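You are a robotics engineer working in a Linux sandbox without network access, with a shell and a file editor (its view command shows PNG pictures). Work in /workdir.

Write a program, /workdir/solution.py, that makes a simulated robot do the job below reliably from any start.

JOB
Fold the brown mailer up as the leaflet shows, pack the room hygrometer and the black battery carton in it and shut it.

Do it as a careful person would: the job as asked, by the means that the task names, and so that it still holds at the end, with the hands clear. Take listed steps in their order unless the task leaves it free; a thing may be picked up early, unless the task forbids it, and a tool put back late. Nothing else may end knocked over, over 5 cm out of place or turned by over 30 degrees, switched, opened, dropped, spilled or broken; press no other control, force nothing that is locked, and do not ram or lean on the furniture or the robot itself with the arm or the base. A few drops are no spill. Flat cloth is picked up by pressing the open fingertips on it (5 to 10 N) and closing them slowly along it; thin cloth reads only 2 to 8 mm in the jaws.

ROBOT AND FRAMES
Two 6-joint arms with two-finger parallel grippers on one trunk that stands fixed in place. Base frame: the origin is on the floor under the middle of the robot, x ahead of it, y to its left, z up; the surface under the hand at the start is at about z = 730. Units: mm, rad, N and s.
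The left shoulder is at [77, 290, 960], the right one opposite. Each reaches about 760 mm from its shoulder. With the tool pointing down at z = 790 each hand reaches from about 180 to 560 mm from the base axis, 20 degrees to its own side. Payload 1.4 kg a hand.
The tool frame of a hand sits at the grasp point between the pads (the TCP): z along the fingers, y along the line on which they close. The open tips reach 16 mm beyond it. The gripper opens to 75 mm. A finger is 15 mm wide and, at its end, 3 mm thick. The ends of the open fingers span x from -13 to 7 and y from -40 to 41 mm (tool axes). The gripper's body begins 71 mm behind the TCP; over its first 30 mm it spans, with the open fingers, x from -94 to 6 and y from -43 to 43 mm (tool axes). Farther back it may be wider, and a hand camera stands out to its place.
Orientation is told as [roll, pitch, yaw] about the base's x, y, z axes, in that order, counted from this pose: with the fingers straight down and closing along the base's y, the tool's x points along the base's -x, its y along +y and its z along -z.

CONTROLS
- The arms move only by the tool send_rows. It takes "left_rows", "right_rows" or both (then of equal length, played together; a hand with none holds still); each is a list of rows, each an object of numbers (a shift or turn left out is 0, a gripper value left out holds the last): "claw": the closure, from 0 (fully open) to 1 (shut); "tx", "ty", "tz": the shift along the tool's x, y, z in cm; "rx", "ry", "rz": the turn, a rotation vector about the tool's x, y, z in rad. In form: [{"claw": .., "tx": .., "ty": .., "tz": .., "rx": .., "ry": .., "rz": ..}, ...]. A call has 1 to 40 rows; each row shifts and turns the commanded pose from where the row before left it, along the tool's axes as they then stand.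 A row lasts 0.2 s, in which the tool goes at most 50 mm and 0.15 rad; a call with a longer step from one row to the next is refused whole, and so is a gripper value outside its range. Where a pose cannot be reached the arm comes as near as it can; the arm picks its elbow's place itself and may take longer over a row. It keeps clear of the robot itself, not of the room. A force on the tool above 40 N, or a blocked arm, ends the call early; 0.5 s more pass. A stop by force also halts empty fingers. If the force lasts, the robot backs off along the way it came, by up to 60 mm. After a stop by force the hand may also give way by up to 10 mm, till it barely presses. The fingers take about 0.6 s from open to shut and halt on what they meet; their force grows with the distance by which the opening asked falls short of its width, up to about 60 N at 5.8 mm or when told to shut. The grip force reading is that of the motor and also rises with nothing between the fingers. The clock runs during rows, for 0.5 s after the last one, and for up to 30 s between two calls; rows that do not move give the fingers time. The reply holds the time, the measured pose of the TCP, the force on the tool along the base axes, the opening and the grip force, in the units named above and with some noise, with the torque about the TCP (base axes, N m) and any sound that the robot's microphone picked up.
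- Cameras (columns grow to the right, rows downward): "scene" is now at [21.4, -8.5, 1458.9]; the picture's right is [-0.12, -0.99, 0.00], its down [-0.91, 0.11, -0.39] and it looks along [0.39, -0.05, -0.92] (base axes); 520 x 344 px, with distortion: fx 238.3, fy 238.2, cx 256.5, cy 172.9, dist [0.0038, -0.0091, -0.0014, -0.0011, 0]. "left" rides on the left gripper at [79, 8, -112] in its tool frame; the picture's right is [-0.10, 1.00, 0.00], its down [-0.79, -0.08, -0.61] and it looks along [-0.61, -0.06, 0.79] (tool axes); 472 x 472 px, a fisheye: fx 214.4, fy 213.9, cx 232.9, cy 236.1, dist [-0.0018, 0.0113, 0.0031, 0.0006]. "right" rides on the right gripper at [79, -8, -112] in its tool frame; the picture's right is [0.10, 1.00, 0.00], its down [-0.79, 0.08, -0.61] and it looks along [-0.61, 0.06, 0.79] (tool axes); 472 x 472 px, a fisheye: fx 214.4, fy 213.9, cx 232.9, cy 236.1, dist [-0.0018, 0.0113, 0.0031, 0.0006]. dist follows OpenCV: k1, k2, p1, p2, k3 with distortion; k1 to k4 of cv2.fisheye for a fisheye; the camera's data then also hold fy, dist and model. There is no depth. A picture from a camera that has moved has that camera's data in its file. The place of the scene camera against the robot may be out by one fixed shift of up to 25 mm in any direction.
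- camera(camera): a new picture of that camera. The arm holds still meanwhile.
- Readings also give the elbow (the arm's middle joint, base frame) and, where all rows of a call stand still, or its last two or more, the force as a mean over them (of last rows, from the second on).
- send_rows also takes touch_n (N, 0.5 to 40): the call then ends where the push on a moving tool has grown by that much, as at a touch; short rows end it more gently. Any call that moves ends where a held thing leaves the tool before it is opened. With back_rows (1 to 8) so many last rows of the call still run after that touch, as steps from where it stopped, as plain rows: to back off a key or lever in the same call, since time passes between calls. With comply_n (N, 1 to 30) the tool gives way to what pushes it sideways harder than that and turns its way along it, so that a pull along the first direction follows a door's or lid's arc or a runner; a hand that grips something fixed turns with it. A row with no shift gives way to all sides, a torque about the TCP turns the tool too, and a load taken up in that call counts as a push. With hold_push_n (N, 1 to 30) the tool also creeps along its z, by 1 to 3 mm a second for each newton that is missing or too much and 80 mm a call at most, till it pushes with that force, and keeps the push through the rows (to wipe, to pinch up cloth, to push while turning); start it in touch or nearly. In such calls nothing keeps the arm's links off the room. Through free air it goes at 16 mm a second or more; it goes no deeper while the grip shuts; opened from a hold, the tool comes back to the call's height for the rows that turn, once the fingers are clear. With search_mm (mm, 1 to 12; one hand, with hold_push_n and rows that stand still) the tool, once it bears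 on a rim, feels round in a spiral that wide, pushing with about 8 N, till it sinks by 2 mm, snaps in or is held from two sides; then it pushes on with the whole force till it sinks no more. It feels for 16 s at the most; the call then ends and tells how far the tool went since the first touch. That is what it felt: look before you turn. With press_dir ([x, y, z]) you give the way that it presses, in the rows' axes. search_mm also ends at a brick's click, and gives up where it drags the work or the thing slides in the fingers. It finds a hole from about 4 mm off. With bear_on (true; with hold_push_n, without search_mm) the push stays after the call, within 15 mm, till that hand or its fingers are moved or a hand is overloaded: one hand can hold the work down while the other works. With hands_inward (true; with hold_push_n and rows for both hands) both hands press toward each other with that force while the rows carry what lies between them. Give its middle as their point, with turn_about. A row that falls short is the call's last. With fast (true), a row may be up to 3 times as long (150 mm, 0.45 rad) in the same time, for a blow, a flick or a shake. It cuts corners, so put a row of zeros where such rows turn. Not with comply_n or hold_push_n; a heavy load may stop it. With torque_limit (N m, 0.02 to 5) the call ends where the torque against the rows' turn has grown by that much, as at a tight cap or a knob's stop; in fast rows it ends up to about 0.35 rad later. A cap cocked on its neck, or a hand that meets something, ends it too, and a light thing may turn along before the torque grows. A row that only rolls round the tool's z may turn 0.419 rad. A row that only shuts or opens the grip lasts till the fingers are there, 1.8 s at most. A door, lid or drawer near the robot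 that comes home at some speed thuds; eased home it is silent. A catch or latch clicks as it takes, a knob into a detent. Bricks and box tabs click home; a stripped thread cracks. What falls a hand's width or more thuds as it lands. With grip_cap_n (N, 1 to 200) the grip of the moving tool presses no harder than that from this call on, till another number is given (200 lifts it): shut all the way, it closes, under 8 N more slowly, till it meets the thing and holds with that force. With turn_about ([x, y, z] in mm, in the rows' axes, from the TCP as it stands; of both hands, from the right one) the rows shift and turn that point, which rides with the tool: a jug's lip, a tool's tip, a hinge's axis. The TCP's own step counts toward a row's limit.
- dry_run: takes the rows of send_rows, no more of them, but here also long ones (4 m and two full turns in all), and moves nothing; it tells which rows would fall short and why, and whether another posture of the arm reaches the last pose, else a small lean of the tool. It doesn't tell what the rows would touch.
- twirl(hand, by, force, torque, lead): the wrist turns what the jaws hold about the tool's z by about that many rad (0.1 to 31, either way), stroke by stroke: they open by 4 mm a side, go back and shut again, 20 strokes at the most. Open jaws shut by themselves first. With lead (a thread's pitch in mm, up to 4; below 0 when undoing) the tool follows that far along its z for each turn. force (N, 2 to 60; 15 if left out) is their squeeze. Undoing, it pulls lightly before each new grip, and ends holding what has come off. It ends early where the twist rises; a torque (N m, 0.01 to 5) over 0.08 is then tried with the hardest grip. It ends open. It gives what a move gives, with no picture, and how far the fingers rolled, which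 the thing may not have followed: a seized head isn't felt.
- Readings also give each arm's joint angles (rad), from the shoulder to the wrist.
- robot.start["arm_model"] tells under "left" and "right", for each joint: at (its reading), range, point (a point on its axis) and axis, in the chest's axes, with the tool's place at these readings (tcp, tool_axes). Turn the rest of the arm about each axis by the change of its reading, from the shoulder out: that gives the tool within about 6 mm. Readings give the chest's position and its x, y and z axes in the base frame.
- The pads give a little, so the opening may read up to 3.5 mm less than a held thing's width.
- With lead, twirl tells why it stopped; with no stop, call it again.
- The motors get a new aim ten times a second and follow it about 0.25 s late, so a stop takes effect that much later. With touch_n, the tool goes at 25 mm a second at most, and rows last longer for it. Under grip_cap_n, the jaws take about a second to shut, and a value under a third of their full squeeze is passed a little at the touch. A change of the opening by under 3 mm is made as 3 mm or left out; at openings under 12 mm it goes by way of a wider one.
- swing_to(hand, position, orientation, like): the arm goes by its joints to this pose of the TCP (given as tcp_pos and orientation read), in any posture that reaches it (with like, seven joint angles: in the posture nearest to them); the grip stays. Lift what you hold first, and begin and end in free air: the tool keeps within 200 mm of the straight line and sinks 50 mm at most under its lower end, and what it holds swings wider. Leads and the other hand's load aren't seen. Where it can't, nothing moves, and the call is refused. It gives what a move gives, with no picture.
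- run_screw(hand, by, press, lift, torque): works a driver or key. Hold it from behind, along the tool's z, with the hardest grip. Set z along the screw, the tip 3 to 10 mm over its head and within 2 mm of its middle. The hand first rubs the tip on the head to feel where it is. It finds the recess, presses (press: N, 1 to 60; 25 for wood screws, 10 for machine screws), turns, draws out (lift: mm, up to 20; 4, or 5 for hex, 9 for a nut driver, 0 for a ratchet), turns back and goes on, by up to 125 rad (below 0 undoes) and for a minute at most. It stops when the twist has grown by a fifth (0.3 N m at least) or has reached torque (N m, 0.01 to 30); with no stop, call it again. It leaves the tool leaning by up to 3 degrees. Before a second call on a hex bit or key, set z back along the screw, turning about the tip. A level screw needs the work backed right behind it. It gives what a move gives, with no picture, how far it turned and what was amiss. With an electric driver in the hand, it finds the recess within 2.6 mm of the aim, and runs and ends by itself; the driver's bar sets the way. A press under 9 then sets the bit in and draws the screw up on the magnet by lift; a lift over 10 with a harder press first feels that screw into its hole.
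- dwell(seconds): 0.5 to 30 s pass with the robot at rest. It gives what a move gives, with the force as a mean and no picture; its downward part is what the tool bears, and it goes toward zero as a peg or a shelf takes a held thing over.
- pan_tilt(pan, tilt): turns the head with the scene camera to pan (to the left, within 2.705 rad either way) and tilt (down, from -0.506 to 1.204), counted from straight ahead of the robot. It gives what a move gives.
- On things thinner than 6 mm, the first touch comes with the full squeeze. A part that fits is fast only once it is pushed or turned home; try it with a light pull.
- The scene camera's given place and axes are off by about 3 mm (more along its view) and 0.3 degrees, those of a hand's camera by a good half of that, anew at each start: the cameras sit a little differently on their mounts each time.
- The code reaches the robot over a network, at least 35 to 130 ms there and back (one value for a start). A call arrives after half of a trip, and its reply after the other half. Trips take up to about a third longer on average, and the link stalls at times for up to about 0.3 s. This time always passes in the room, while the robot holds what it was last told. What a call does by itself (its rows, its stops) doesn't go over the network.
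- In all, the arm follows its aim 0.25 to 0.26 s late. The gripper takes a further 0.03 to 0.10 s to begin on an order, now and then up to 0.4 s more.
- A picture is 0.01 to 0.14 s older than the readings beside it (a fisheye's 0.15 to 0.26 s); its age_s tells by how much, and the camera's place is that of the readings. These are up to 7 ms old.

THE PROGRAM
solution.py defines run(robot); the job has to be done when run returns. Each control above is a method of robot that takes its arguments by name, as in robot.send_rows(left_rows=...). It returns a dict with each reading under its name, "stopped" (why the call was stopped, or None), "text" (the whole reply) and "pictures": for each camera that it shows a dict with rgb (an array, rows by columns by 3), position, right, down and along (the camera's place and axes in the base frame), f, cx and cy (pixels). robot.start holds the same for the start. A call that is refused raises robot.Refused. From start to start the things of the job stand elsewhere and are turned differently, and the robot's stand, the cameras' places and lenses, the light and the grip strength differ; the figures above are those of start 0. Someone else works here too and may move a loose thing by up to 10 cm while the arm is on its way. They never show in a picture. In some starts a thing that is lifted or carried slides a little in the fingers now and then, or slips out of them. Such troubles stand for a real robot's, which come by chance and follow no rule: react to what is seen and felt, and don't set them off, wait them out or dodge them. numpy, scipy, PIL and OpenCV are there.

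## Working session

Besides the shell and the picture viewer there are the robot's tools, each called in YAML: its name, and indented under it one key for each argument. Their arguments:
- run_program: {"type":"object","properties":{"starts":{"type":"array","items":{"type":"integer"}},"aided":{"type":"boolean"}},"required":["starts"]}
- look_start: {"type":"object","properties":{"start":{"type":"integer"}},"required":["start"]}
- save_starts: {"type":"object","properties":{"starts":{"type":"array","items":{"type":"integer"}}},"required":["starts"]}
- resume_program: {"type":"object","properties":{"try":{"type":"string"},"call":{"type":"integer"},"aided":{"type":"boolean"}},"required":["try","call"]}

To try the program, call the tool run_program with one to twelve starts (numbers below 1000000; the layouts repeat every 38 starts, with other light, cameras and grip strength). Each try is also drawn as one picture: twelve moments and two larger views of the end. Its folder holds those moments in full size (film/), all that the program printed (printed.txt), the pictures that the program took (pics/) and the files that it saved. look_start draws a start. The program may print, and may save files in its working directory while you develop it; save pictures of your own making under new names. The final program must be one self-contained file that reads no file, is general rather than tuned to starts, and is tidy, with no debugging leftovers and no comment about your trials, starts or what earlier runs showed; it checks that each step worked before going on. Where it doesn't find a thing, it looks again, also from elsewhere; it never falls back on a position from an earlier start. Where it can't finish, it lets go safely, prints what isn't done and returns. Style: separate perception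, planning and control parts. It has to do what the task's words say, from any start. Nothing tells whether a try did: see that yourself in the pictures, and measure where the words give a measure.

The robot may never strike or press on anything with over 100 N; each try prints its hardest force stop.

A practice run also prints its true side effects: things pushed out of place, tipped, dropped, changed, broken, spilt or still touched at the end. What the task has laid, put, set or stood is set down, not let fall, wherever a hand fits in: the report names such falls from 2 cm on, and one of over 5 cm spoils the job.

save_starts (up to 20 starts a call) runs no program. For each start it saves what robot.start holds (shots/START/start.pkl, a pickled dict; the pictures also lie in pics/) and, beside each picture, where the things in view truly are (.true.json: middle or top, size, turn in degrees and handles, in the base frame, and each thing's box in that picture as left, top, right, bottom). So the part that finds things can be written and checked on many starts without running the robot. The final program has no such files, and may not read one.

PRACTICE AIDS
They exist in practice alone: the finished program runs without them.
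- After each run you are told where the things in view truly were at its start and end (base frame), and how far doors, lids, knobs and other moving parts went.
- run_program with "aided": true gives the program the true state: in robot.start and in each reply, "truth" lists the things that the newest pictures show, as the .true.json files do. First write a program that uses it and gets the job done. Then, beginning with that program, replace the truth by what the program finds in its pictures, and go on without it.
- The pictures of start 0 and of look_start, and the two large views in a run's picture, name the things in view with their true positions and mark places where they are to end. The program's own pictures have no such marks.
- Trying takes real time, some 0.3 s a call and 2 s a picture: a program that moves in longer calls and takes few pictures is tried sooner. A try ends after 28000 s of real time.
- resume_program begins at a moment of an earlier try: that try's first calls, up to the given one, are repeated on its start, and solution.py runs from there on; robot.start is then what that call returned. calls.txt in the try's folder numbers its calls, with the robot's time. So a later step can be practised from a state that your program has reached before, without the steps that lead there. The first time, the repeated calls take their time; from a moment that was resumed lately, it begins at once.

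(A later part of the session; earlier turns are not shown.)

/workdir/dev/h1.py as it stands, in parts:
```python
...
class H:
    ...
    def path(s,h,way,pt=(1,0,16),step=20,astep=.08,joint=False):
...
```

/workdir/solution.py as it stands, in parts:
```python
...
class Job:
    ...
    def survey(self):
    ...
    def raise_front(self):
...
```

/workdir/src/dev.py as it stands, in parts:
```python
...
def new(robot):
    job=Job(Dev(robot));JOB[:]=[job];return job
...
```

View /tmp/verify.png

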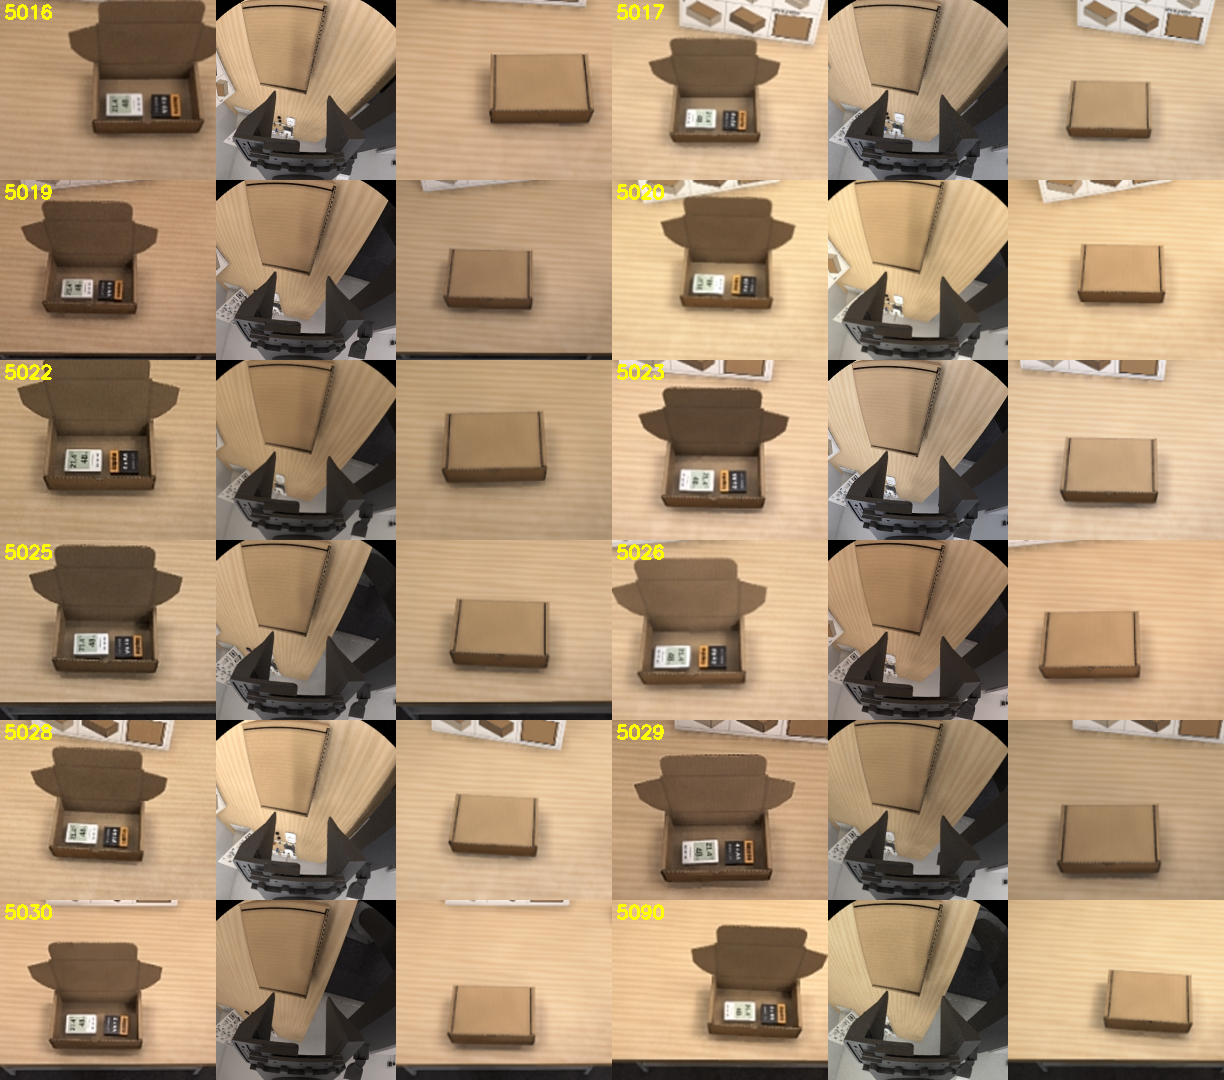

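```bash
cd /workdir && head -c 1500 runs/136_start5020/calls.txt; echo; cat dev/full.py; sed -n 1,200p src/dev.py
```

```text
1 3.2 s send_rows
2 4.3 s pan_tilt
3 4.6 s camera
4 12.0 s send_rows
5 12.1 s camera
6 12.4 s camera
7 15.1 s send_rows
8 19.6 s send_rows
9 21.2 s send_rows
10 24.2 s send_rows
11 24.3 s camera
12 24.6 s camera
13 28.9 s send_rows
14 31.9 s send_rows
15 32.1 s camera
16 33.4 s send_rows
17 35.8 s send_rows
18 36.8 s send_rows
19 38.1 s send_rows
20 39.1 s send_rows
21 45.0 s send_rows
22 46.6 s send_rows
23 47.8 s send_rows
24 49.1 s send_rows
25 50.4 s send_rows
26 51.6 s send_rows
27 52.8 s send_rows
28 54.8 s send_rows
29 56.9 s send_rows
30 57.0 s camera
31 60.1 s send_rows
32 61.7 s send_rows
33 61.8 s camera
34 63.1 s send_rows
35 65.5 s send_rows
36 66.5 s send_rows
37 67.5 s send_rows
38 73.8 s send_rows
39 76.1 s send_rows
40 77.6 s send_rows
41 78.8 s send_rows
42 80.0 s send_rows
43 81.2 s send_rows
44 83.2 s send_rows
45 85.3 s send_rows
46 85.3 s camera
47 88.5 s send_rows
48 90.1 s send_rows
49 90.2 s camera
50 91.8 s send_rows
51 94.2 s send_rows
52 95.2 s send_rows
53 96.2 s send_rows
54 97.2 s send_rows
55 98.3 s send_rows
56 104.5 s send_rows
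57 105.9 s send_rows
58 107.2 s send_rows
59 108.7 s send_rows
60 109.9 s send_rows
61 111.1 s send_rows
62 113.1 s send_rows
63 115.2 s send_rows
64 115.3 s camera
65 118.3 s send_rows
66 119.9 s send_rows
67 120.0 s camera
68 121.6 s send_rows
69 124.0 s send_rows
70 125.0 s send_rows
71 126.0 s send_rows
72 132.2 s send_rows
73 133.6 s send_rows
74 135.4 s send_rows
75 136.7 s send_rows
76 137.9 s send_rows
77 139.1
import sys; sys.path.insert(0,'/workdir/src')
from dev import *
@guard
def run(robot):
    new(robot).run()
"""development hooks: logging against the truth, marks, offline check"""
import os,sys,glob,pickle,traceback,time
from g_job import *
import g_job,f_steps,e_control,b_fit
sys.path.insert(0,'/workdir/dev');import coll
OFF=bool(os.environ.get('OFF'))
K=Key
np.set_printoptions(precision=1,suppress=True,linewidth=200)
SHORT={'front wall':'F','back wall':'B','lid':'L','tuck flap':'T'}
for a,b in (('left','l'),('right','r')):
    SHORT.update({a+' front ear':b+'fe',a+' back ear':b+'be',a+' outer wall':b+'o',a+' wall top':b+'t',a+' inner wall':b+'i',a+' lid wing':b+'w'})
KNOWN='time_s,left_tcp_pos,left_orientation,left_force,left_mean force,left_wrist_torque,left_finger_gap,left_finger_force,left_joint angles,left_elbow,chest position,chest axes'.split(',')+['head pan, tilt']
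def f3(v): return ','.join(str(int(round(x))) for x in v)
def say(*a): print(*a) if OFF else print(*a,file=open('log.txt','a'))
def site():
    fr=[f for f in traceback.extract_stack() if os.path.basename(f.filename) in('f_steps.py','g_job.py','solution.py','x.py')]
    return f'{fr[-1].name[:11]}:{fr[-1].lineno}' if fr else ''
def draw(view,x,scale=2):
    folds=folds_of(x);ev=Evidence(view,x,folds,2);cam=view.placed(x);R,t=panel_frames(folds)
    im=cv2.resize(view.rgb[...,::-1],None,fx=scale,fy=scale,interpolation=cv2.INTER_CUBIC)
    for i,f,rr in zip(ev.strokes,ev.flat,ev.likeness):
        uv=(cam.project(np.array([f-STROKE_HALF[i]*.4,f+STROKE_HALF[i]*.4])@R[STROKE_PANEL[i]].T+t[STROKE_PANEL[i]])+.5)*scale-.5;v=rr[3:6].max()
        cv2.line(im,*(tuple(np.round(a*16).astype(int)) for a in uv),(255,0,0) if v==UNSEEN else (0,200,0) if v>.4 else (0,0,255),1,cv2.LINE_AA,4)
    return im
def hand_points(gap):
    P=[];L=[]
    for z in (-71,-86,-101,-130,-160):
        for a in np.arange(16)*np.pi/8:
            c,n=np.cos(a),np.sin(a);m=max(abs(c),abs(n))**(.6 if z>-110 else 0);P.append((-44+(50 if z>-110 else 38)*c/m,(43 if z>-110 else 38)*n/m,z));L.append('body')
    for x in np.linspace(-85,0,5):
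        for y in (-25,0,25): P.append((x,y,-71));L.append('body')
    for t in np.linspace(0,1,7): P.append((-10+t*95,0,-150+t*30));L.append('cam')
    for d in np.array(np.meshgrid(*[(-13,13)]*3)).reshape(3,-1).T: P.append(vec(88,0,-120)+d);L.append('cam')
    for z in (16,0,-20,-32,-45,-58):
        for x in np.linspace(6,max(-5+(z-16)*1.0,-85),5):
            for sg in(-1,1):
                for th in (0,min(3+.23*(16-z),44-gap/2) ): P.append((x,sg*(gap/2+th),z));L.append('fin')
    return np.array(P,float),np.array(L)
OUT={n:np.array(PANELS[n][1],np.float32) for n in NAMES}
def clearance(p,R,gap,folds,fingers):
    P,L=hand_points(gap)
    if not fingers: P,L=P[L!='fin'],L[L!='fin']
    W=p+P@R.T;T,S=panel_frames(folds);best=(W[:,2].min(),L[W[:,2].argmin()],'table')
    for k,n in enumerate(NAMES):
        loc=(W-S[k])@T[k]
        for i in np.flatnonzero(np.abs(loc[:,2])<12):
            d=np.hypot(max(0,-cv2.pointPolygonTest(OUT[n],(float(loc[i,0]),float(loc[i,1])),True)),loc[i,2])-1.4
            if d<best[0]: best=(d,L[i],n)
    return best
def arm_clearance(rig,hand,q,folds):
    P=chain(hand,q)[2];shift=rig.belief.true_pose(hand,q)[0]-chain(hand,q)[0];C=np.r_[np.linspace(P[2],P[3],8),np.linspace(P[3],P[4],3)]+shift
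    W=(C-rig.belief.origin)@rig.belief.axes;T,S=panel_frames(folds);best=(99,'','')
    for k,n in enumerate(NAMES):
        loc=(W-S[k])@T[k]
        for i in np.flatnonzero(np.abs(loc[:,2])<70):
            best=min(best,(np.hypot(max(0,-cv2.pointPolygonTest(OUT[n],(float(loc[i,0]),float(loc[i,1])),True)),loc[i,2])-40,'arm',n))
    return best
class Proxy:
    """counts calls and keeps the truth"""
    def __init__(s,robot,rig): s.robot,s.rig,s.start,s.Refused=robot,rig,robot.start,getattr(robot,'Refused',Exception)
    def __getattr__(s,name):
        def call(**kw):
            s.rig.n+=1;r=getattr(s.robot,name)(**kw);s.rig.truth(r);return r
        return call
FITS=[]
_init=Fit.__init__
def _spy(self,view,*a): _init(self,view,*a);FITS.append((self,view))
Fit.__init__=_spy
class Sure:
    def support(s,*n): return 1
class Dev(Rig):
    def __init__(s,robot):
        s.n=0;s.ang={};s.things={};s.shown={};s.tb=None;s.at='';s.hands=[];s.clear=vec(99,99,99);s.truth(robot.start);Rig.__init__(s,Proxy(robot,s))
    def truth(s,r):
        got=r.get('truth') or []
        for t in got:
            s.things[t['name']]=t
            if t['name']=='brown mailer': s.tb=t
            elif 'now' in t and t['name'].startswith('brown'): s.ang[SHORT[t['name'][13:]]]=t['now']
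        names={SHORT.get(t['name'][13:]):t for t in got if 'now' in t}
        for e,w in (('fe','F'),('be','B')):
            for k in ('l'+e,'r'+e):
                if w not in names and k in names and abs(names[k]['now']-90)<12 and 'axis' in names[k]: s.ang[w]=round(deg(np.arctan2(abs(names[k]['axis'][2]),np.hypot(*names[k]['axis'][:2]))),1)
    def state(s):
        if not s.tb: return ''
        b=s.belief.axes.T@(np.array(s.tb['centre'])-s.belief.origin);new={k:round(v) for k,v in s.ang.items()}
        o=f" box{f3(b)},y{wrapped(s.tb['yaw']-deg(s.belief.mean[2])):.0f}"+(f",t{s.tb['tilt']} " if s.tb['tilt'] else ' ')+' '.join(f'{k}={v}' for k,v in sorted(new.items()) if abs(v-s.shown.get(k,0))>1)
        s.shown.update({k:v for k,v in new.items() if abs(v-s.shown.get(k,0))>1})
        for name,t in s.things.items():
            if not name.startswith(('brown','goal')) and 'centre' in t:
                c=np.array([*t['centre'],t.get('yaw',0)],float);old=s.shown.setdefault(name,c)
                if norm(c[:3]-old[:3])>4 or abs(wrapped(c[3]-old[3]))>4:
                    s.shown[name]=c;o+=f" [{name[-6:]} {f3(s.belief.axes.T@(c[:3]-s.belief.origin))},y{wrapped(c[3]-s.belief.place[2]):.0f}"+(f",t{t['tilt']}]" if t.get('tilt') else ']')
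        return o
    def play(s,keys,**kw):
        s.clear=vec(999,999,999);s.pan=(99,'','');lead=Arm.lead;swing=any(k[-1].swing for k in keys.values())
        def spy(arm,*a):
            o=lead(arm,*a);qc={h:A.loaded+A.drift*joint_play(chain(h,A.wanted)[2]) for h,A in s.arms.items()}
            s.clear=np.minimum(s.clear,[trunk_gap(arm.hand,*chain(arm.hand,qc[arm.hand])[:2])[0],coll.darm(qc['left'],qc['right']),100*joint_margin(qc[arm.hand])])
            if OFF and os.environ.get('PC'): s.pan=min(s.pan,clearance(*s.in_box(arm.hand,a[0],np.zeros(3)),arm.gap,s.belief.folds,swing),arm_clearance(s,arm.hand,a[0],s.belief.folds))
            return o
        Arm.lead=spy
        try: Rig.play(s,keys,**kw)
        finally: Arm.lead=lead
    def send(s,rows,options):
        if OFF:
            s.n+=1;s.clicks+=1
            for h,A in s.arms.items(): A.q=A.wanted;s.reply[h+'_finger_gap']=max(A.gap,3)
            if min(s.clear*vec(1,1,2))<float(os.environ.get('CL',5)): say(site(),'clear',f3(s.clear),*(f3(s.where(h)[0]) for h in rows))
            if s.pan[0]<float(os.environ.get('PC',6)): say(site(),'PANEL',round(s.pan[0]),*s.pan[1:],*(f3(s.where(h)[0]) for h in rows))
            return
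        s.hands=list(rows);s.at=site();return Rig.send(s,rows,options)
    def read(s,r):
        Rig.read(s,r);o=f'{s.n} {s.at}'
        with open('joints.pkl','ab') as f:
            for h in s.hands: A=s.arms[h];pickle.dump((s.n,s.at,h,A.wanted,A.loaded,A.drift,A.q,A.force,r[h+'_force'],solve_joints(h,*A.command)),f)
        note=[l[:400 if "reach" in l else 60] for l in r['text'].split('\n') if not (l.split(':')[0].replace('right','left') in KNOWN or 'joints allow' in l or 'stops so far' in l)]
        for h in s.hands:
            (p,R),(p1,R1)=s.where(h),s.aim(h);a=deg(rotvec_of(R@R1.T))
            o+=f" {h[0]} {f3(p)} e{f3(p-p1)}"+(f" r{f3(a)}" if norm(a)>3 else '')+f" F{f3(s.belief.axes.T@r[h+'_force'])} g{r[h+'_finger_gap']:.0f}"+(f"/{r[h+'_finger_force']:.0f}" if r[h+'_finger_force']>2 else '')
        say(o+s.state(),f'CLEAR {f3(s.clear)}' if min(s.clear)<3 else '',note or '')
    def picture(s,name):
        if OFF: return s.robot.start['pictures'][name]
        picture=Rig.picture(s,name)
        pickle.dump(dict(name=name,pic=picture,at=site(),reply={k:v for k,v in s.reply.items() if k!='pictures'},belief=s.belief,arms=s.arms,ang=s.ang,tb=s.tb,things=s.things),open(f'pic{s.n:03d}{name[0]}.pkl','wb'));return picture
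    def look(s,name,guesses=({},),picture=None,places=None):
        if OFF:
            if places: s.belief.mean[:3]=*s.tb['centre'][:2],rad(s.tb['yaw'])
            return Sure()
        sd=np.sqrt(np.diag(s.belief.covariance))[s.belief.FOLD];FITS.clear();t=time.process_time();ok=Rig.look(s,name,guesses,picture,places);f=s.belief.folds
        fit,view=max(FITS,key=lambda p:p[0].score())
        say(f"{s.n} LOOK {name[0]} q{fit.quality:.2f}{'' if ok else ' BAD'} c{fit.cost:.0f} n{len(fit.found)}"+(f" s{f3([p[0].score() for p in FITS[:5]])}" if len(FITS)>1 else '')+(f" tip {f3(s.where(name)[0])}" if name in SIDE else f' at {f3(s.belief.place)}')+s.state(),*(f'{k}~{f[k]:.0f}({s.ang.get(k,0):.0f})'+(f'/{fit.support(k):.1f}' if d>4.5 or k[1:]=='w' else '') for k,d in zip(FOLDS,sd) if d>3.9 or abs(f[k]-s.ang.get(k,f[k]))>4+3*(k[-1]=='e')))
        cv2.imwrite(f'fit{s.n:03d}{name[0]}.jpg',draw(view,fit.x))
        return ok
def mark(job,tag):
    rig=job.rig
    if OFF: return say('==',tag,f3(rig.belief.place)) if os.environ.get('V') else None
    robot,reply=rig.robot,rig.reply;rig.robot=None;rig.reply={k:v for k,v in reply.items() if k!='pictures'}
    pickle.dump(job,open(f'state{rig.n}.pkl','wb'));rig.robot,rig.reply=robot,reply;say('== mark',rig.n,tag,f3(rig.belief.place),f"t{reply['time_s']:.0f}")
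JOB=[]
def done_until(job,name): job.done=[t for _,t,_ in Job.STAGES[:[f.__name__ for f,_,_ in Job.STAGES].index(name)]]
def report(text):
    e=sys.exc_info()[1];say('!!',text[:200],[f'{f.name}:{f.lineno}' for f in traceback.extract_tb(e.__traceback__)[1:] if 'dev.py' not in f.filename][:4] if e else '')
Job.report=staticmethod(report)
def load(robot,run,n,start=None):
    job=pickle.load(open(glob.glob(f'/workdir/runs/{run:03d}_start{"*" if start is None else start}/state{n}.pkl')[0],'rb'));job.rig.robot=Proxy(robot,job.rig);JOB[:]=[job]
    if not hasattr(job.rig,'last_seen'): job.rig.last_seen={}
    if not hasattr(job.rig,'first_seen'): job.rig.first_seen=placed(BLANK,job.rig.first_place),[]
    return job
def new(robot):
    job=Job(Dev(robot));JOB[:]=[job];return job
def marked(f,name):
    def g(*a,**k):
        mark(JOB[0],name);return f(*a,**k)
    g.__name__=name;return g
Job.STAGES=[(marked(f,f.__name__),t,u) for f,t,u in Job.STAGES]
for name in 'pinch_front press_front wedge_tuck clamp_ears crease_tuck swing_lid fold_wing put_in'.split(): setattr(g_job,name,marked(getattr(g_job,name),'  '+name))
for name in 'roll_wall seat_wall'.split(): setattr(f_steps,name,marked(getattr(f_steps,name),'  '+name))
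PACKED=set()
_spot=f_steps.spot_item
_slit=f_steps.slit_shows
def slit(*a):
    r=OFF or _slit(*a);say('   slit',r);return r
f_steps.slit_shows=slit
def spot(rig,name,item,*near,picture=None):
    t=rig.things.get(item.name)
    if OFF: return vec(*t['centre'][:2],t['yaw']) if item.name not in PACKED else vec(*(rig.belief.origin+rig.belief.axes@vec(0,-7,0))[:2],rig.belief.place[2]+90)
    p=_spot(rig,name,item,*near,picture=picture)
    say(f"{rig.n} SPOT {name[0]} {item.name[-6:]}",*(['none'] if p is None else [f3(p),f"off {f3(p[:2]-t['centre'][:2])},y{wrapped(p[2]-t['yaw'],180):.0f}" if t else '']));return p
f_steps.spot_item=g_job.spot_item=spot
_best=Needs.best_place
def best(self,table,belief):
    cost,place=_best(self,table,belief)
    if not OFF or os.environ.get('V') or cost>25: say(f'   {site()} place {f3(place)} cost {self.table_cost(table,place):.0f}+{self.reach_cost(belief,place):.0f} here {f3(belief.place)} {self.table_cost(table,belief.place):.0f}+{self.reach_cost(belief,belief.place):.0f} edge {table.edge:.0f}')
    return cost,place
Needs.best_place=best
def guard(f):
    def run(robot):
        try: f(robot);say('END',JOB[0].rig.n,' '.join(f'{k}={v:.0f}' for k,v in JOB[0].rig.ang.items()))
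        except Exception as e: say('EXC',repr(e)[:200],[f'{f.name}:{f.lineno}' for f in traceback.extract_tb(e.__traceback__)[1:] if 'dev.py' not in f.filename])
    return run
```

```bash
cd /workdir && cat dev/lever.py; grep -n "def pinch_axes" -A8 solution.py; grep -n "def pinch_needs" -A12 solution.py; grep -n "^PINCH_U\|^WALL\|^HALF_\|^OPEN\|^CARD\|PINCH_U =" solution.py; grep -n "def finger" -A8 solution.py
```

```text
import sys,re,inspect; sys.path.insert(0,'/workdir/src')
from dev import *
def variant(steps,rows=3):
    src=inspect.getsource(f_steps.pinch_front)
    src=re.sub(r'for more, force, options in .*:\n',f'for more, force, options in {steps}:\n',src).replace('rows=3), rest=0, **options',f'rows={rows}), rest=0, **options')
    ns=dict(vars(f_steps));exec(compile(src,'x.py','exec'),ns);return ns['pinch_front']
def make(cases,steps,rows=3):
    @guard
    def run(robot):
        t=robot.start['time_s']
        for r,s,n in cases:
            T=pickle.load(open(f'/workdir/runs/{r}_start{s}/state{n}.pkl','rb')).rig.reply
            if abs(T['time_s']-t)<0.3: break
        job=load(robot,r,n,s);f=variant(steps,rows)
        f(job.rig,job.first_hand)
    return run
CASES=[(130,4057,30),(130,4064,4),(125,1041,12),(130,4054,12),(130,4042,15)]
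814:def pinch_axes(hand, lean, out=30):
815-    """The jaws across the front wall's free edge, leaning toward the lid."""
816-    return about(-X, lean) @ sided(hand, 90, out)
817-
818-
819-def front_grip(hand, v=-HALF_WIDTH, z=28):
820-    return Key(at(hand, 72, v, z), sided(hand, 90, 28), tip=TIP)
821-
822-
1123:def pinch_needs(hand):
1124-    start, end = pinch_axes(hand, -4), pinch_axes(hand, 36)
1125-    poses = [Key(at(hand, PINCH_U, -140, z), start, -force * UP, tip=finger(start, OPEN, -Y, 6)) for z, force in ((0, 22), (30, 0))]
1126-    poses += [Key(front_point(PINCH_U * -SIDE[hand], 51, 130), end, tip=TIP), front_grip(hand, -92, 60)]
1127-    return Needs([(hand, key) for key in poses], BLANK, [at(hand, PINCH_U, -144, 0)[:2]])
1128-
1129-
1130-def ear_needs(hand):
1131-    poses = [(OTHER[hand], front_grip(OTHER[hand], -76, 60)), (hand, front_ear_key(hand, {"F": 90}, -24)),
1132-             (hand, hover(at(hand, 198, HALF_WIDTH + 25, 20), back_ear_key(hand, {}, 25).axes)), (hand, back_ear_key(hand, {}, 168))]
1133-    return Needs(poses, BLANK, BASE_CORNERS)
1134-
1135-
123:CARD = 2.8
124:HALF_LENGTH, HALF_WIDTH, WALL, LID = 108.3, 66.5, 63.0, 129.6
759:OPEN = 75.0
761:PINCH_U, FRONT_LEVER = 84.0, 50.0
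795:def finger(axes, gap, toward, x=5):
796-    """The end of the finger that lies toward a direction, as a point of the tool."""
797-    return vec(x, np.sign(axes[:, 1] @ toward) * gap / 2, 16)
798-
799-
800-def turned(p, axes, pivot, rotation, force=None):
801-    return Key(pivot + rotation @ (p - pivot), rotation @ axes, force)
802-
803-
```

```bash
cd /workdir && cat > dev/front.py <<'EOF'
import sys; sys.path.insert(0,'/workdir/src')
from dev import *
@guard
def run(robot):
    job=new(robot);job.survey();job.raise_front()
EOF
cp dev/front.py solution.py
```

```text
(no output)
```

run_program:
  starts: [5020,5028,5052]
  aided: true

```text
start 5020: the program ran to its end; ended at 181 s after 107 calls; force stops 0; side effects: none; picture: runs/137_start5020/film.png
truly, at the start (base frame, mm): brown mailer middle [387.0, 26.0, 731.0], turned -123.0 degrees; room hygrometer middle [334.0, 314.0, 740.0], turned 144.0 degrees; brown mailer inside top [390.0, 24.0, 733.0], turned -123.0 degrees; black battery carton middle [332.0, -293.0, 738.0], turned -59.0 degrees; brown mailer right outer wall middle [311.0, -92.0, 731.0], turned to 0.0 degrees (shut 90.0, open 0.0); brown mailer right wall top middle [292.0, -121.0, 731.0], turned to 0.0 degrees (shut 90.0, open 0.0); brown mailer front wall middle [305.0, 79.0, 731.0], turned to 0.0 degrees (shut 90.0, open 0.0); brown mailer right inner wall middle [273.0, -150.0, 731.0], turned to 0.0 degrees (shut 90.0, open 0.0); brown mailer right back ear middle [395.0, -140.0, 731.0], turned to 0.0 degrees (shut 90.0, open 0.0); brown mailer right front ear middle [232.0, -35.0, 731.0], turned to -0.0 degrees (shut 90.0, open 0.0); brown mailer left front ear middle [379.0, 192.0, 731.0], turned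 to -0.0 degrees (shut 90.0, open 0.0); brown mailer left outer wall middle [463.0, 144.0, 731.0], turned to 0.0 degrees (shut 90.0, open 0.0); brown mailer back wall middle [469.0, -27.0, 731.0], turned to -0.0 degrees (shut 90.0, open 0.0); brown mailer left wall top middle [482.0, 173.0, 731.0], turned to 0.0 degrees (shut 90.0, open 0.0); brown mailer right lid wing middle [486.0, -182.0, 731.0], turned to 0.0 degrees (shut 90.0, open 0.0); brown mailer left inner wall middle [500.0, 202.0, 731.0], turned to 0.0 degrees (shut 90.0, open 0.0)
truly, at the end (base frame, mm): brown mailer middle [386.0, 18.0, 731.0], turned -93.0 degrees; room hygrometer middle [334.0, 314.0, 740.0], turned 144.0 degrees; brown mailer inside top [390.0, 18.0, 733.0], turned -93.0 degrees; black battery carton middle [332.0, -293.0, 738.0], turned -59.0 degrees; brown mailer left front ear middle [315.0, 157.0, 760.0], turned to 0.2 degrees (shut 90.0, open 0.0); brown mailer front wall middle [308.0, 22.0, 761.0], turned to 68.6 degrees (shut 90.0, open 0.0); brown mailer left outer wall middle [393.0, 158.0, 732.0], turned to 0.1 degrees (shut 90.0, open 0.0); brown mailer left wall top middle [394.0, 193.0, 732.0], turned to 0.1 degrees (shut 90.0, open 0.0); brown mailer left inner wall middle [396.0, 227.0, 732.0], turned to -0.0 degrees (shut 90.0, open 0.0); brown mailer left back ear middle [489.0, 148.0, 732.0], turned to 0.1 degrees (shut 90.0, open 0.0); brown mailer back wall middle [484.0, 13.0, 732.0], turned to 0.0 degrees (shut 90.0, open 0.0); brown mailer right front ear middle [301.0, -113.0, 760.0], turned to 0.0 degrees (shut 90.0, open 0.0); brown mailer right outer wall middle [378.0, -122.0, 732.0], turned to 0.0 degrees (shut 90.0, open 0.0); brown mailer right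 wall top middle [377.0, -157.0, 732.0], turned to -0.0 degrees (shut 90.0, open 0.0); blue plug middle [424.0, -450.0, 736.0], turned 0.0 degrees; brown mailer right back ear middle [475.0, -122.0, 732.0], turned to 0.0 degrees (shut 90.0, open 0.0)
truly, parts that move: brown mailer right outer wall turns from 90 (shut) to 0 (open) degrees: 0 at the start, 0 to 0 on the way, 0 at the end; brown mailer right wall top turns from 90 (shut) to 0 (open) degrees: 0 at the start, 0 to 0 on the way, -0 at the end; brown mailer front wall turns from 90 (shut) to 0 (open) degrees: 0 at the start, 0 to 126.3 on the way, 68.6 at the end; brown mailer right inner wall turns from 90 (shut) to 0 (open) degrees: 0 at the start, 0 to 0 on the way, 0 at the end; brown mailer right back ear turns from 90 (shut) to 0 (open) degrees: 0 at the start, 0 to 0 on the way, 0 at the end; brown mailer right front ear turns from 90 (shut) to 0 (open) degrees: -0 at the start, -0 to -0 on the way, 0 at the end; brown mailer left front ear turns from 90 (shut) to 0 (open) degrees: -0 at the start, -0 to 0.2 on the way, 0.2 at the end; brown mailer left outer wall turns from 90 (shut) to 0 (open) degrees: 0 at the start, 0 to 0.1 on the way, 0.1 at the end

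start 5028: the program ran to its end; ended at 252 s after 131 calls; force stops 0; side effects: none; picture: runs/137_start5028/film.png
truly, at the start (base frame, mm): brown mailer middle [281.0, -85.0, 731.0], turned -64.0 degrees; room hygrometer middle [260.0, 321.0, 740.0], turned 28.0 degrees; brown mailer inside top [284.0, -84.0, 733.0], turned -64.0 degrees; black battery carton middle [302.0, -367.0, 738.0], turned 179.0 degrees; shield roof middle [395.0, 448.0, 738.0], turned -90.0 degrees; spacer middle [384.0, 550.0, 743.0], turned -90.0 degrees; spacer middle [428.0, 550.0, 743.0], turned -90.0 degrees; thumb nut middle [468.0, 480.0, 737.0], turned -90.0 degrees; thumb nut middle [468.0, 420.0, 737.0], turned -90.0 degrees; brown mailer right outer wall middle [343.0, -211.0, 731.0], turned to 0.0 degrees (shut 90.0, open 0.0); brown mailer right wall top middle [359.0, -242.0, 731.0], turned to 0.0 degrees (shut 90.0, open 0.0); right peg strip middle [450.0, 550.0, 736.0], turned -90.0 degrees; spacer middle [472.0, 550.0, 743.0], turned -90.0 degrees; brown mailer right inner wall middle [374.0, -273.0, 731.0], turned to 0.0 degrees (shut 90.0, open 0.0); brown mailer right back ear middle [427.0, -163.0, 731.0], turned to 0.0 degrees (shut 90.0, open 0.0); brown mailer right front ear middle [254.0, -249.0, 731.0], turned to -0.0 degrees (shut 90.0, open 0.0)
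truly, at the end (base frame, mm): brown mailer middle [354.0, 77.0, 732.0], turned -106.0 degrees; room hygrometer middle [260.0, 321.0, 740.0], turned 28.0 degrees; brown mailer inside top [358.0, 76.0, 733.0], turned -106.0 degrees; black battery carton middle [302.0, -367.0, 738.0], turned 179.0 degrees; brown mailer left front ear middle [315.0, 228.0, 760.0], turned to 0.0 degrees (shut 90.0, open 0.0); brown mailer front wall middle [279.0, 98.0, 761.0], turned to 68.3 degrees (shut 90.0, open 0.0); brown mailer left outer wall middle [392.0, 212.0, 732.0], turned to 0.2 degrees (shut 90.0, open 0.0); brown mailer left wall top middle [401.0, 245.0, 732.0], turned to 0.0 degrees (shut 90.0, open 0.0); brown mailer left inner wall middle [410.0, 279.0, 732.0], turned to 0.1 degrees (shut 90.0, open 0.0); brown mailer left back ear middle [483.0, 181.0, 732.0], turned to 0.1 degrees (shut 90.0, open 0.0); brown mailer back wall middle [448.0, 51.0, 732.0], turned to -0.0 degrees (shut 90.0, open 0.0); brown mailer right front ear middle [242.0, -32.0, 760.0], turned to 0.0 degrees (shut 90.0, open 0.0); brown mailer right outer wall middle [316.0, -58.0, 732.0], turned to 0.0 degrees (shut 90.0, open 0.0); blue plug middle [374.0, -500.0, 736.0], turned 0.0 degrees; red plug middle [413.0, -528.0, 736.0], turned 0.0 degrees; brown mailer right wall top middle [306.0, -91.0, 732.0], turned to 0.2 degrees (shut 90.0, open 0.0)
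truly, parts that move: brown mailer right outer wall turns from 90 (shut) to 0 (open) degrees: 0 at the start, 0 to 0 on the way, 0 at the end; brown mailer right wall top turns from 90 (shut) to 0 (open) degrees: 0 at the start, 0 to 0.2 on the way, 0.2 at the end; brown mailer right inner wall turns from 90 (shut) to 0 (open) degrees: 0 at the start, 0 to 0 on the way, 0 at the end; brown mailer right back ear turns from 90 (shut) to 0 (open) degrees: 0 at the start, 0 to 0 on the way, -0 at the end; brown mailer right front ear turns from 90 (shut) to 0 (open) degrees: -0 at the start, -0 to 0.1 on the way, 0 at the end; brown mailer left back ear turns from 90 (shut) to 0 (open) degrees: 0 at the start, 0 to 0.1 on the way, 0.1 at the end; brown mailer left inner wall turns from 90 (shut) to 0 (open) degrees: 0 at the start, 0 to 0.2 on the way, 0.1 at the end; brown mailer left wall top turns from 90 (shut) to 0 (open) degrees: 0 at the start, 0 to 0 on the way, 0 at the end

start 5052: the program ran to its end; ended at 211 s after 143 calls; force stops 0; side effects: none; picture: runs/137_start5052/film.png
truly, at the start (base frame, mm): brown mailer middle [454.0, 24.0, 731.0], turned -136.0 degrees; room hygrometer middle [491.0, 297.0, 740.0], turned -106.0 degrees; brown mailer inside top [457.0, 21.0, 733.0], turned -136.0 degrees; black battery carton middle [458.0, -345.0, 738.0], turned 143.0 degrees; brown mailer right wall top middle [328.0, -97.0, 731.0], turned to 0.0 degrees (shut 90.0, open 0.0); brown mailer right inner wall middle [304.0, -121.0, 731.0], turned to 0.0 degrees (shut 90.0, open 0.0); brown mailer right outer wall middle [353.0, -73.0, 731.0], turned to 0.0 degrees (shut 90.0, open 0.0); brown mailer front wall middle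 [386.0, 95.0, 731.0], turned to 0.0 degrees (shut 90.0, open 0.0); brown mailer right front ear middle [290.0, 0.0, 731.0], turned to -0.0 degrees (shut 90.0, open 0.0); brown mailer right back ear middle [424.0, -139.0, 731.0], turned to 0.0 degrees (shut 90.0, open 0.0); brown mailer left front ear middle [484.0, 187.0, 731.0], turned to -0.0 degrees (shut 90.0, open 0.0); brown mailer left outer wall middle [555.0, 122.0, 731.0], turned to 0.0 degrees (shut 90.0, open 0.0); brown mailer left wall top middle [580.0, 146.0, 731.0], turned to 0.0 degrees (shut 90.0, open 0.0); brown mailer back wall middle [522.0, -46.0, 731.0], turned to -0.0 degrees (shut 90.0, open 0.0); brown mailer right lid wing middle [503.0, -201.0, 731.0], turned to 0.0 degrees (shut 90.0, open 0.0); brown mailer left inner wall middle [604.0, 170.0, 731.0], turned to 0.0 degrees (shut 90.0, open 0.0)
truly, at the end (base frame, mm): brown mailer middle [460.0, 15.0, 732.0], turned -136.0 degrees; room hygrometer middle [491.0, 297.0, 740.0], turned -106.0 degrees; brown mailer inside top [463.0, 12.0, 733.0], turned -136.0 degrees; black battery carton middle [458.0, -345.0, 738.0], turned 143.0 degrees; brown mailer right front ear middle [310.0, -24.0, 760.0], turned to -0.0 degrees (shut 90.0, open 0.0); brown mailer front wall middle [406.0, 70.0, 761.0], turned to 69.8 degrees (shut 90.0, open 0.0); brown mailer right outer wall middle [360.0, -83.0, 732.0], turned to 0.1 degrees (shut 90.0, open 0.0); brown mailer right wall top middle [335.0, -107.0, 732.0], turned to -0.0 degrees (shut 90.0, open 0.0); brown mailer right inner wall middle [310.0, -131.0, 732.0], turned to -0.0 degrees (shut 90.0, open 0.0); brown mailer right back ear middle [431.0, -149.0, 732.0], turned to 0.0 degrees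 (shut 90.0, open 0.0); brown mailer back wall middle [529.0, -56.0, 732.0], turned to -0.0 degrees (shut 90.0, open 0.0); brown mailer left front ear middle [503.0, 164.0, 760.0], turned to 0.0 degrees (shut 90.0, open 0.0); brown mailer left outer wall middle [561.0, 112.0, 732.0], turned to 0.0 degrees (shut 90.0, open 0.0); brown mailer left wall top middle [586.0, 137.0, 732.0], turned to 0.0 degrees (shut 90.0, open 0.0); brown mailer right lid wing middle [510.0, -210.0, 732.0], turned to 0.0 degrees (shut 90.0, open 0.0); brown mailer left back ear middle [624.0, 39.0, 732.0], turned to 0.0 degrees (shut 90.0, open 0.0)
truly, parts that move: brown mailer right wall top turns from 90 (shut) to 0 (open) degrees: 0 at the start, 0 to 0 on the way, -0 at the end; brown mailer right inner wall turns from 90 (shut) to 0 (open) degrees: 0 at the start, 0 to 0 on the way, -0 at the end; brown mailer right outer wall turns from 90 (shut) to 0 (open) degrees: 0 at the start, 0 to 1.2 on the way, 0.1 at the end; brown mailer front wall turns from 90 (shut) to 0 (open) degrees: 0 at the start, 0 to 132.2 on the way, 69.8 at the end; brown mailer right front ear turns from 90 (shut) to 0 (open) degrees: -0 at the start, -0 to 0.1 on the way, -0 at the end; brown mailer right back ear turns from 90 (shut) to 0 (open) degrees: 0 at the start, 0 to 0 on the way, 0 at the end; brown mailer left front ear turns from 90 (shut) to 0 (open) degrees: -0 at the start, -0 to -0 on the way, 0 at the end; brown mailer left outer wall turns from 90 (shut) to 0 (open) degrees: 0 at the start, 0 to 0 on the way, 0 at the end
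```

```bash
cd /workdir && cp sol_135.py solution.py; for d in runs/137_*; do echo $d; grep 'mark\|LOOK.*F~\|EXC\|END' $d/log.txt | cut -c1-150; done
```

```text
runs/137_start5020
== mark 13   pinch_front 389,20,-93 t29
31 LOOK l q0.55 c1 n121 s45,41,45,45 tip -83,-57,74 box-1,1,2,y-1  F~-0(0)/0.6
== mark 32   pinch_front 385,18,-92 t61
50 LOOK l q0.52 c1 n120 s37,35,37,37 tip -82,-60,73 box0,1,2,y-0  F~4(4)/0.5
== mark 51   pinch_front 383,19,-92 t92
68 LOOK l q0.55 c1 n115 s45,44,42,40 tip -83,-63,74 box-1,2,2,y-0  F~21(21)/0.4
== mark 69   pinch_front 382,18,-92 t121
88 LOOK l q0.53 c1 n116 s38,39,35,25 tip -82,-61,71 box0,2,2,y-1  F~37(37)/0.5
== mark 89   pinch_front 382,19,-92 t152
107 LOOK l q0.59 c0 n99 s47,44,18,10 tip -83,-62,74 box-1,2,1,y-1  F~68(69)/0.8
END 107 ro=0 rt=-0 F=69 ri=0 rbe=0 rfe=0 lfe=0 lo=0 B=0 lt=0 rw=0 li=-0 lbe=0 lw=0 L=0
runs/137_start5028
== mark 22   pinch_front 355,81,-106 t55
40 LOOK l q0.58 c0 n120 s54,50,54,54 tip -82,-59,73 box1,3,2,y-0  F~0(0)/0.6
== mark 41   pinch_front 353,79,-106 t91
58 LOOK l q0.57 c0 n121 s52,51,53,53 tip -86,-58,72 box2,4,2,y-0  F~1(1)/0.5
== mark 59   pinch_front 352,80,-106 t124
76 LOOK l q0.56 c0 n119 s49,46,50,50 tip -85,-59,74 box3,4,2,y0  F~3(3)/0.4
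== mark 77   pinch_front 350,81,-105 t157
95 LOOK l q0.56 c1 n115 s46,42,45,44 tip -84,-60,71 box2,4,2,y0  F~20(21)/0.4
== mark 96   pinch_front 352,80,-105 t191
113 LOOK l q0.58 c0 n117 s55,54,53,37 tip -84,-57,74 box2,4,2,y0  F~33(33)/0.5
== mark 114   pinch_front 350,80,-105 t224
131 LOOK l q0.64 c0 n94 s58,54,30,21 tip -83,-60,74 box2,4,2,y-0  F~68(68)/0.8
END 131 ro=0 rt=0 ri=0 rbe=-0 rfe=0 lbe=0 li=0 lt=0 lo=0 lw=0 F=68 B=-0 lfe=0 rw=0 L=-0
runs/137_start5052
== mark 4   pinch_front 465,29,-136 t8
25 LOOK r q0.53 c2 n107 s34,31,34,34 tip 75,-67,70 box1,-4,2,y-0  F~5(6)/0.4
== mark 26   pinch_front 457,19,-135 t44
49 LOOK r q0.55 c1 n109 s42,37,39,36 tip 80,-64,70 box2,-3,2,y-1  F~24(25)/0.4
== mark 50   pinch_front 457,19,-134 t78
72 LOOK r q0.55 c1 n106 s39,38,38,29 tip 82,-65,69 box2,-3,2,y-1  F~37(38)/0.5
== mark 73   pinch_front 457,18,-134 t112
97 LOOK r q0.53 c2 n110 s5,23,33,34 tip 82,-70,67 box1,-4,2,y-1  F~10(12)/0.4
== mark 98   pinch_front 464,12,-135 t146
120 LOOK r q0.55 c0 n111 s43,42,42,37 tip 80,-61,69 box2,-2,2,y-1  F~24(25)/0.4
== mark 121   pinch_front 463,15,-135 t179
143 LOOK r q0.61 c1 n92 s48,44,16,17 tip 84,-64,72 box4,-4,2,y-1  F~67(70)/0.8
END 143 rt=-0 ri=-0 ro=0 F=70 rfe=-0 rbe=0 lfe=0 lo=0 lt=0 B=-0 rw=0 li=0 lbe=0 L=0
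```

```bash
cd /workdir && sed -n '/== mark 73/,/== mark 98/p' runs/137_start5052/log.txt | cut -c1-170; echo; sed -n '/== mark 13/,/== mark 51/p' runs/137_start5020/log.txt | cut -c1-170
```

```text
== mark 73   pinch_front 457,18,-134 t112
74 pinch_front:147 r 86,-123,69 e1,-1,-1 F3,1,1 g75 box2,-3,2,y-1   
75 LOOK r q0.55 c1 n130 tip 86,-122,69 box2,-2,2,y-1 
76 pinch_front:150 r 85,-125,12 e1,-2,0 F0,0,2 g62 box0,2,9,y-1,t6 F=14  
77 pinch_front:151 r 92,-122,-6 e8,0,-6 F5,1,29 g62 box1,3,19,y-2,t15   
78 pinch_front:153 r 85,-123,1 e1,0,1 F5,0,19 g62 box1,3,19,y-2,t15   
79 pinch_front:156 r 85,-123,1 e1,-1,1 F4,1,19 g62 box1,3,19,y-2,t15   
80 pinch_front:156 r 86,-123,1 e2,-1,1 F3,0,20 g62 box1,3,19,y-2,t15   
81 pinch_front:156 r 86,-123,1 e2,-1,1 F2,1,21 g62 box1,3,19,y-2,t15   
82 pinch_front:156 r 86,-123,1 e2,-1,1 F2,0,23 g62 box1,3,19,y-2,t15   
83 pinch_front:156 r 86,-123,1 e2,-1,1 F4,-1,24 g62 box0,3,18,y-2,t14   
84 pinch_front:156 r 86,-123,1 e2,-1,1 F3,-1,26 g62 box1,4,15,y-2,t11 F=11  
85 pinch_front:156 r 87,-123,0 e3,0,0 F6,0,26 g62 box1,4,12,y-2,t9 F=9  
86 pinch_front:156 r 87,-123,0 e3,0,0 F5,-1,27 g62 box1,5,5,y-2,t3 F=3  
87 pinch_front:156 r 88,-123,-3 e4,0,-3 F5,-2,26 g62 box1,5,2,y-2,t1 F=0  
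88 pinch_front:156 r 89,-123,-3 e5,0,-3 F5,-2,28 g62 box1,5,2,y-2,t1   
89 pinch_front:157 r 88,-122,-4 e4,0,-4 F6,-3,28 g60/6 box0,5,2,y-2,t1   
90 pinch_front:161 r 85,-56,0 e1,5,2 F2,1,22 g39 box0,5,2,y-2 F=3  
91 pinch_front:161 r 85,-58,-3 e1,3,-1 F7,1,28 g20 box0,5,2,y-2 F=10  
92 pinch_front:161 r 83,-60,-3 e-1,1,-1 F5,2,22 g0/39 box-1,4,2,y-2 F=12  
93 pinch_front:161 r 82,-66,1 e-2,-6,4 r-2,2,1 F2,0,18 g0/38 box-1,4,2,y-2   
94 pinch_front:166 r 82,-66,2 e-2,-6,4 r-2,2,1 F2,0,20 g0/39 box-1,4,2,y-2   
95 pinch_front:168 r 81,-62,20 e-3,-1,2 F0,0,-2 g75 box1,6,2,y-2   
96 pinch_front:169 r 81,-61,67 e-3,0,-1 F-1,0,-2 g75 box1,6,2,y-2   
97 LOOK r q0.53 c2 n110 s5,23,33,34 tip 82,-70,67 box1,-4,2,y-1  F~10(12)/0.4
   better_plac:20 place 440,0,-95 cost 0+0 here 464,12,-135 0+0 edge 265
98 lay_out:42 l -189,-471,243 e4,-3,3 F-2,0,0 g75 box1,-4,2,y-1   
== mark 98   pinch_front 464,12,-135 t146

== mark 13   pinch_front 389,20,-93 t29
14 pinch_front:147 l -87,-138,30 e-3,-3,-2 F1,2,0 g75 box2,1,2,y-0   
15 LOOK l q0.55 c6 n113 tip -93,-137,32 box2,3,2,y-0 
16 pinch_front:150 l -84,-135,12 e0,0,0 F-1,0,1 g75 box2,3,2,y-0   
17 pinch_front:151 l -90,-145,-4 e-6,-9,-4 F0,1,25 g75 box2,3,2,y-0   
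18 pinch_front:153 l -90,-145,-4 e-6,-9,-4 F-1,0,25 g75 box2,3,2,y-0   
19 pinch_front:156 l -89,-145,-4 e-5,-9,-4 F-1,0,24 g75 box2,3,2,y-0   
20 pinch_front:156 l -88,-142,-3 e-4,-6,-3 F-1,-1,23 g75 box2,3,2,y-0   
21 pinch_front:156 l -88,-142,-3 e-4,-6,-3 F-1,-2,23 g75 box2,3,2,y-0   
22 pinch_front:156 l -90,-141,-3 e-6,-6,-3 F-2,-5,24 g75 box2,3,2,y-0   
23 pinch_front:157 l -90,-141,-3 e-6,-5,-3 F-2,-3,24 g72/5 box2,3,2,y-0   
24 pinch_front:161 l -88,-67,-4 e-4,-6,-6 F-1,-1,23 g60 box2,3,2,y-0   
25 pinch_front:161 l -88,-63,-4 e-4,-2,-6 F-1,0,20 g41 box2,2,2,y-0   
26 pinch_front:161 l -88,-56,-9 e-4,4,-11 F-1,1,13 g0 box1,-1,2,y-0   
27 pinch_front:161 l -89,-71,-3 e-5,-11,-5 r-3,2,0 F-1,-1,13 g0 box1,-1,2,y-0   
28 pinch_front:166 l -89,-71,-3 e-5,-11,-5 F0,-2,14 g0 box1,-1,2,y-0   
29 pinch_front:168 l -82,-58,23 e2,3,1 F-1,0,-1 g75 box1,-1,2,y-0   
30 pinch_front:169 l -83,-60,73 e1,0,0 F-1,3,-1 g75 box1,-1,2,y-0   
31 LOOK l q0.55 c1 n121 s45,41,45,45 tip -83,-57,74 box-1,1,2,y-1  F~-0(0)/0.6
   better_plac:20 place 380,20,-100 cost 3+0 here 385,18,-92 10+2 edge 196
32 lay_out:42 r 502,-101,240 e0,-5,0 F0,-1,0 g75 box-1,1,2,y-1   
== mark 32   pinch_front 385,18,-92 t61
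33 pinch_front:147 l -86,-137,29 e-2,-2,-1 F0,0,2 g75 box-1,1,2,y-1   
34 LOOK l q0.56 c1 n111 tip -87,-136,30 box-1,2,2,y-1 
35 pinch_front:150 l -85,-136,12 e-1,-1,0 F-1,0,2 g75 box-1,2,2,y-1   
36 pinch_front:151 l -88,-143,-3 e-4,-8,-3 F-1,2,27 g74 box-1,2,2,y-1   
37 pinch_front:153 l -88,-142,-3 e-4,-7,-3 F-1,2,23 g74 box-1,2,2,y-1   
38 pinch_front:156 l -87,-140,-2 e-3,-4,-2 F-2,0,24 g74 box-1,2,2,y-1   
39 pinch_front:156 l -87,-140,-2 e-3,-4,-2 F-2,0,23 g74 box-1,2,2,y-1   
40 pinch_front:156 l -87,-140,-2 e-3,-4,-2 F-1,-1,24 g74 box-1,2,2,y-1   
41 pinch_front:156 l -87,-139,-2 e-3,-4,-2 F-3,-4,24 g74 box-1,2,2,y-1   
42 pinch_front:157 l -87,-139,-3 e-3,-4,-3 F-2,-4,25 g72/5 box0,1,2,y-1   
43 pinch_front:161 l -88,-68,-3 e-4,-8,-5 F-2,-2,24 g67/13 box0,1,2,y-1 F=2  
44 pinch_front:161 l -88,-70,-2 e-4,-10,-4 F-1,-2,25 g64/12 box0,1,2,y-1 F=11  
45 pinch_front:161 l -88,-70,-4 e-4,-9,-6 F0,0,17 g54 box0,1,2,y-1 F=2  
46 pinch_front:161 l -88,-66,-8 e-4,-6,-10 F0,0,13 g31 box-1,0,2,y0   
47 pinch_front:166 l -90,-67,-10 e-6,-7,-12 F-1,-1,11 g1 box-1,-1,2,y0   
48 pinch_front:168 l -81,-58,20 e3,3,-2 F-1,0,-1 g75 box-1,0,2,y0 F=4  
49 pinch_front:169 l -83,-60,72 e1,0,0 F1,2,0 g75 box-1,0,2,y0   
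50 LOOK l q0.52 c1 n120 s37,35,37,37 tip -82,-60,73 box0,1,2,y-0  F~4(4)/0.5
   better_plac:20 place 380,20,-100 cost 3+0 here 383,19,-92 7+3 edge 196
51 lay_out:42 r 501,-102,239 e-1,-4,-1 F0,-1,0 g75 box0,1,2,y-0   
== mark 51   pinch_front 383,19,-92 t92
```

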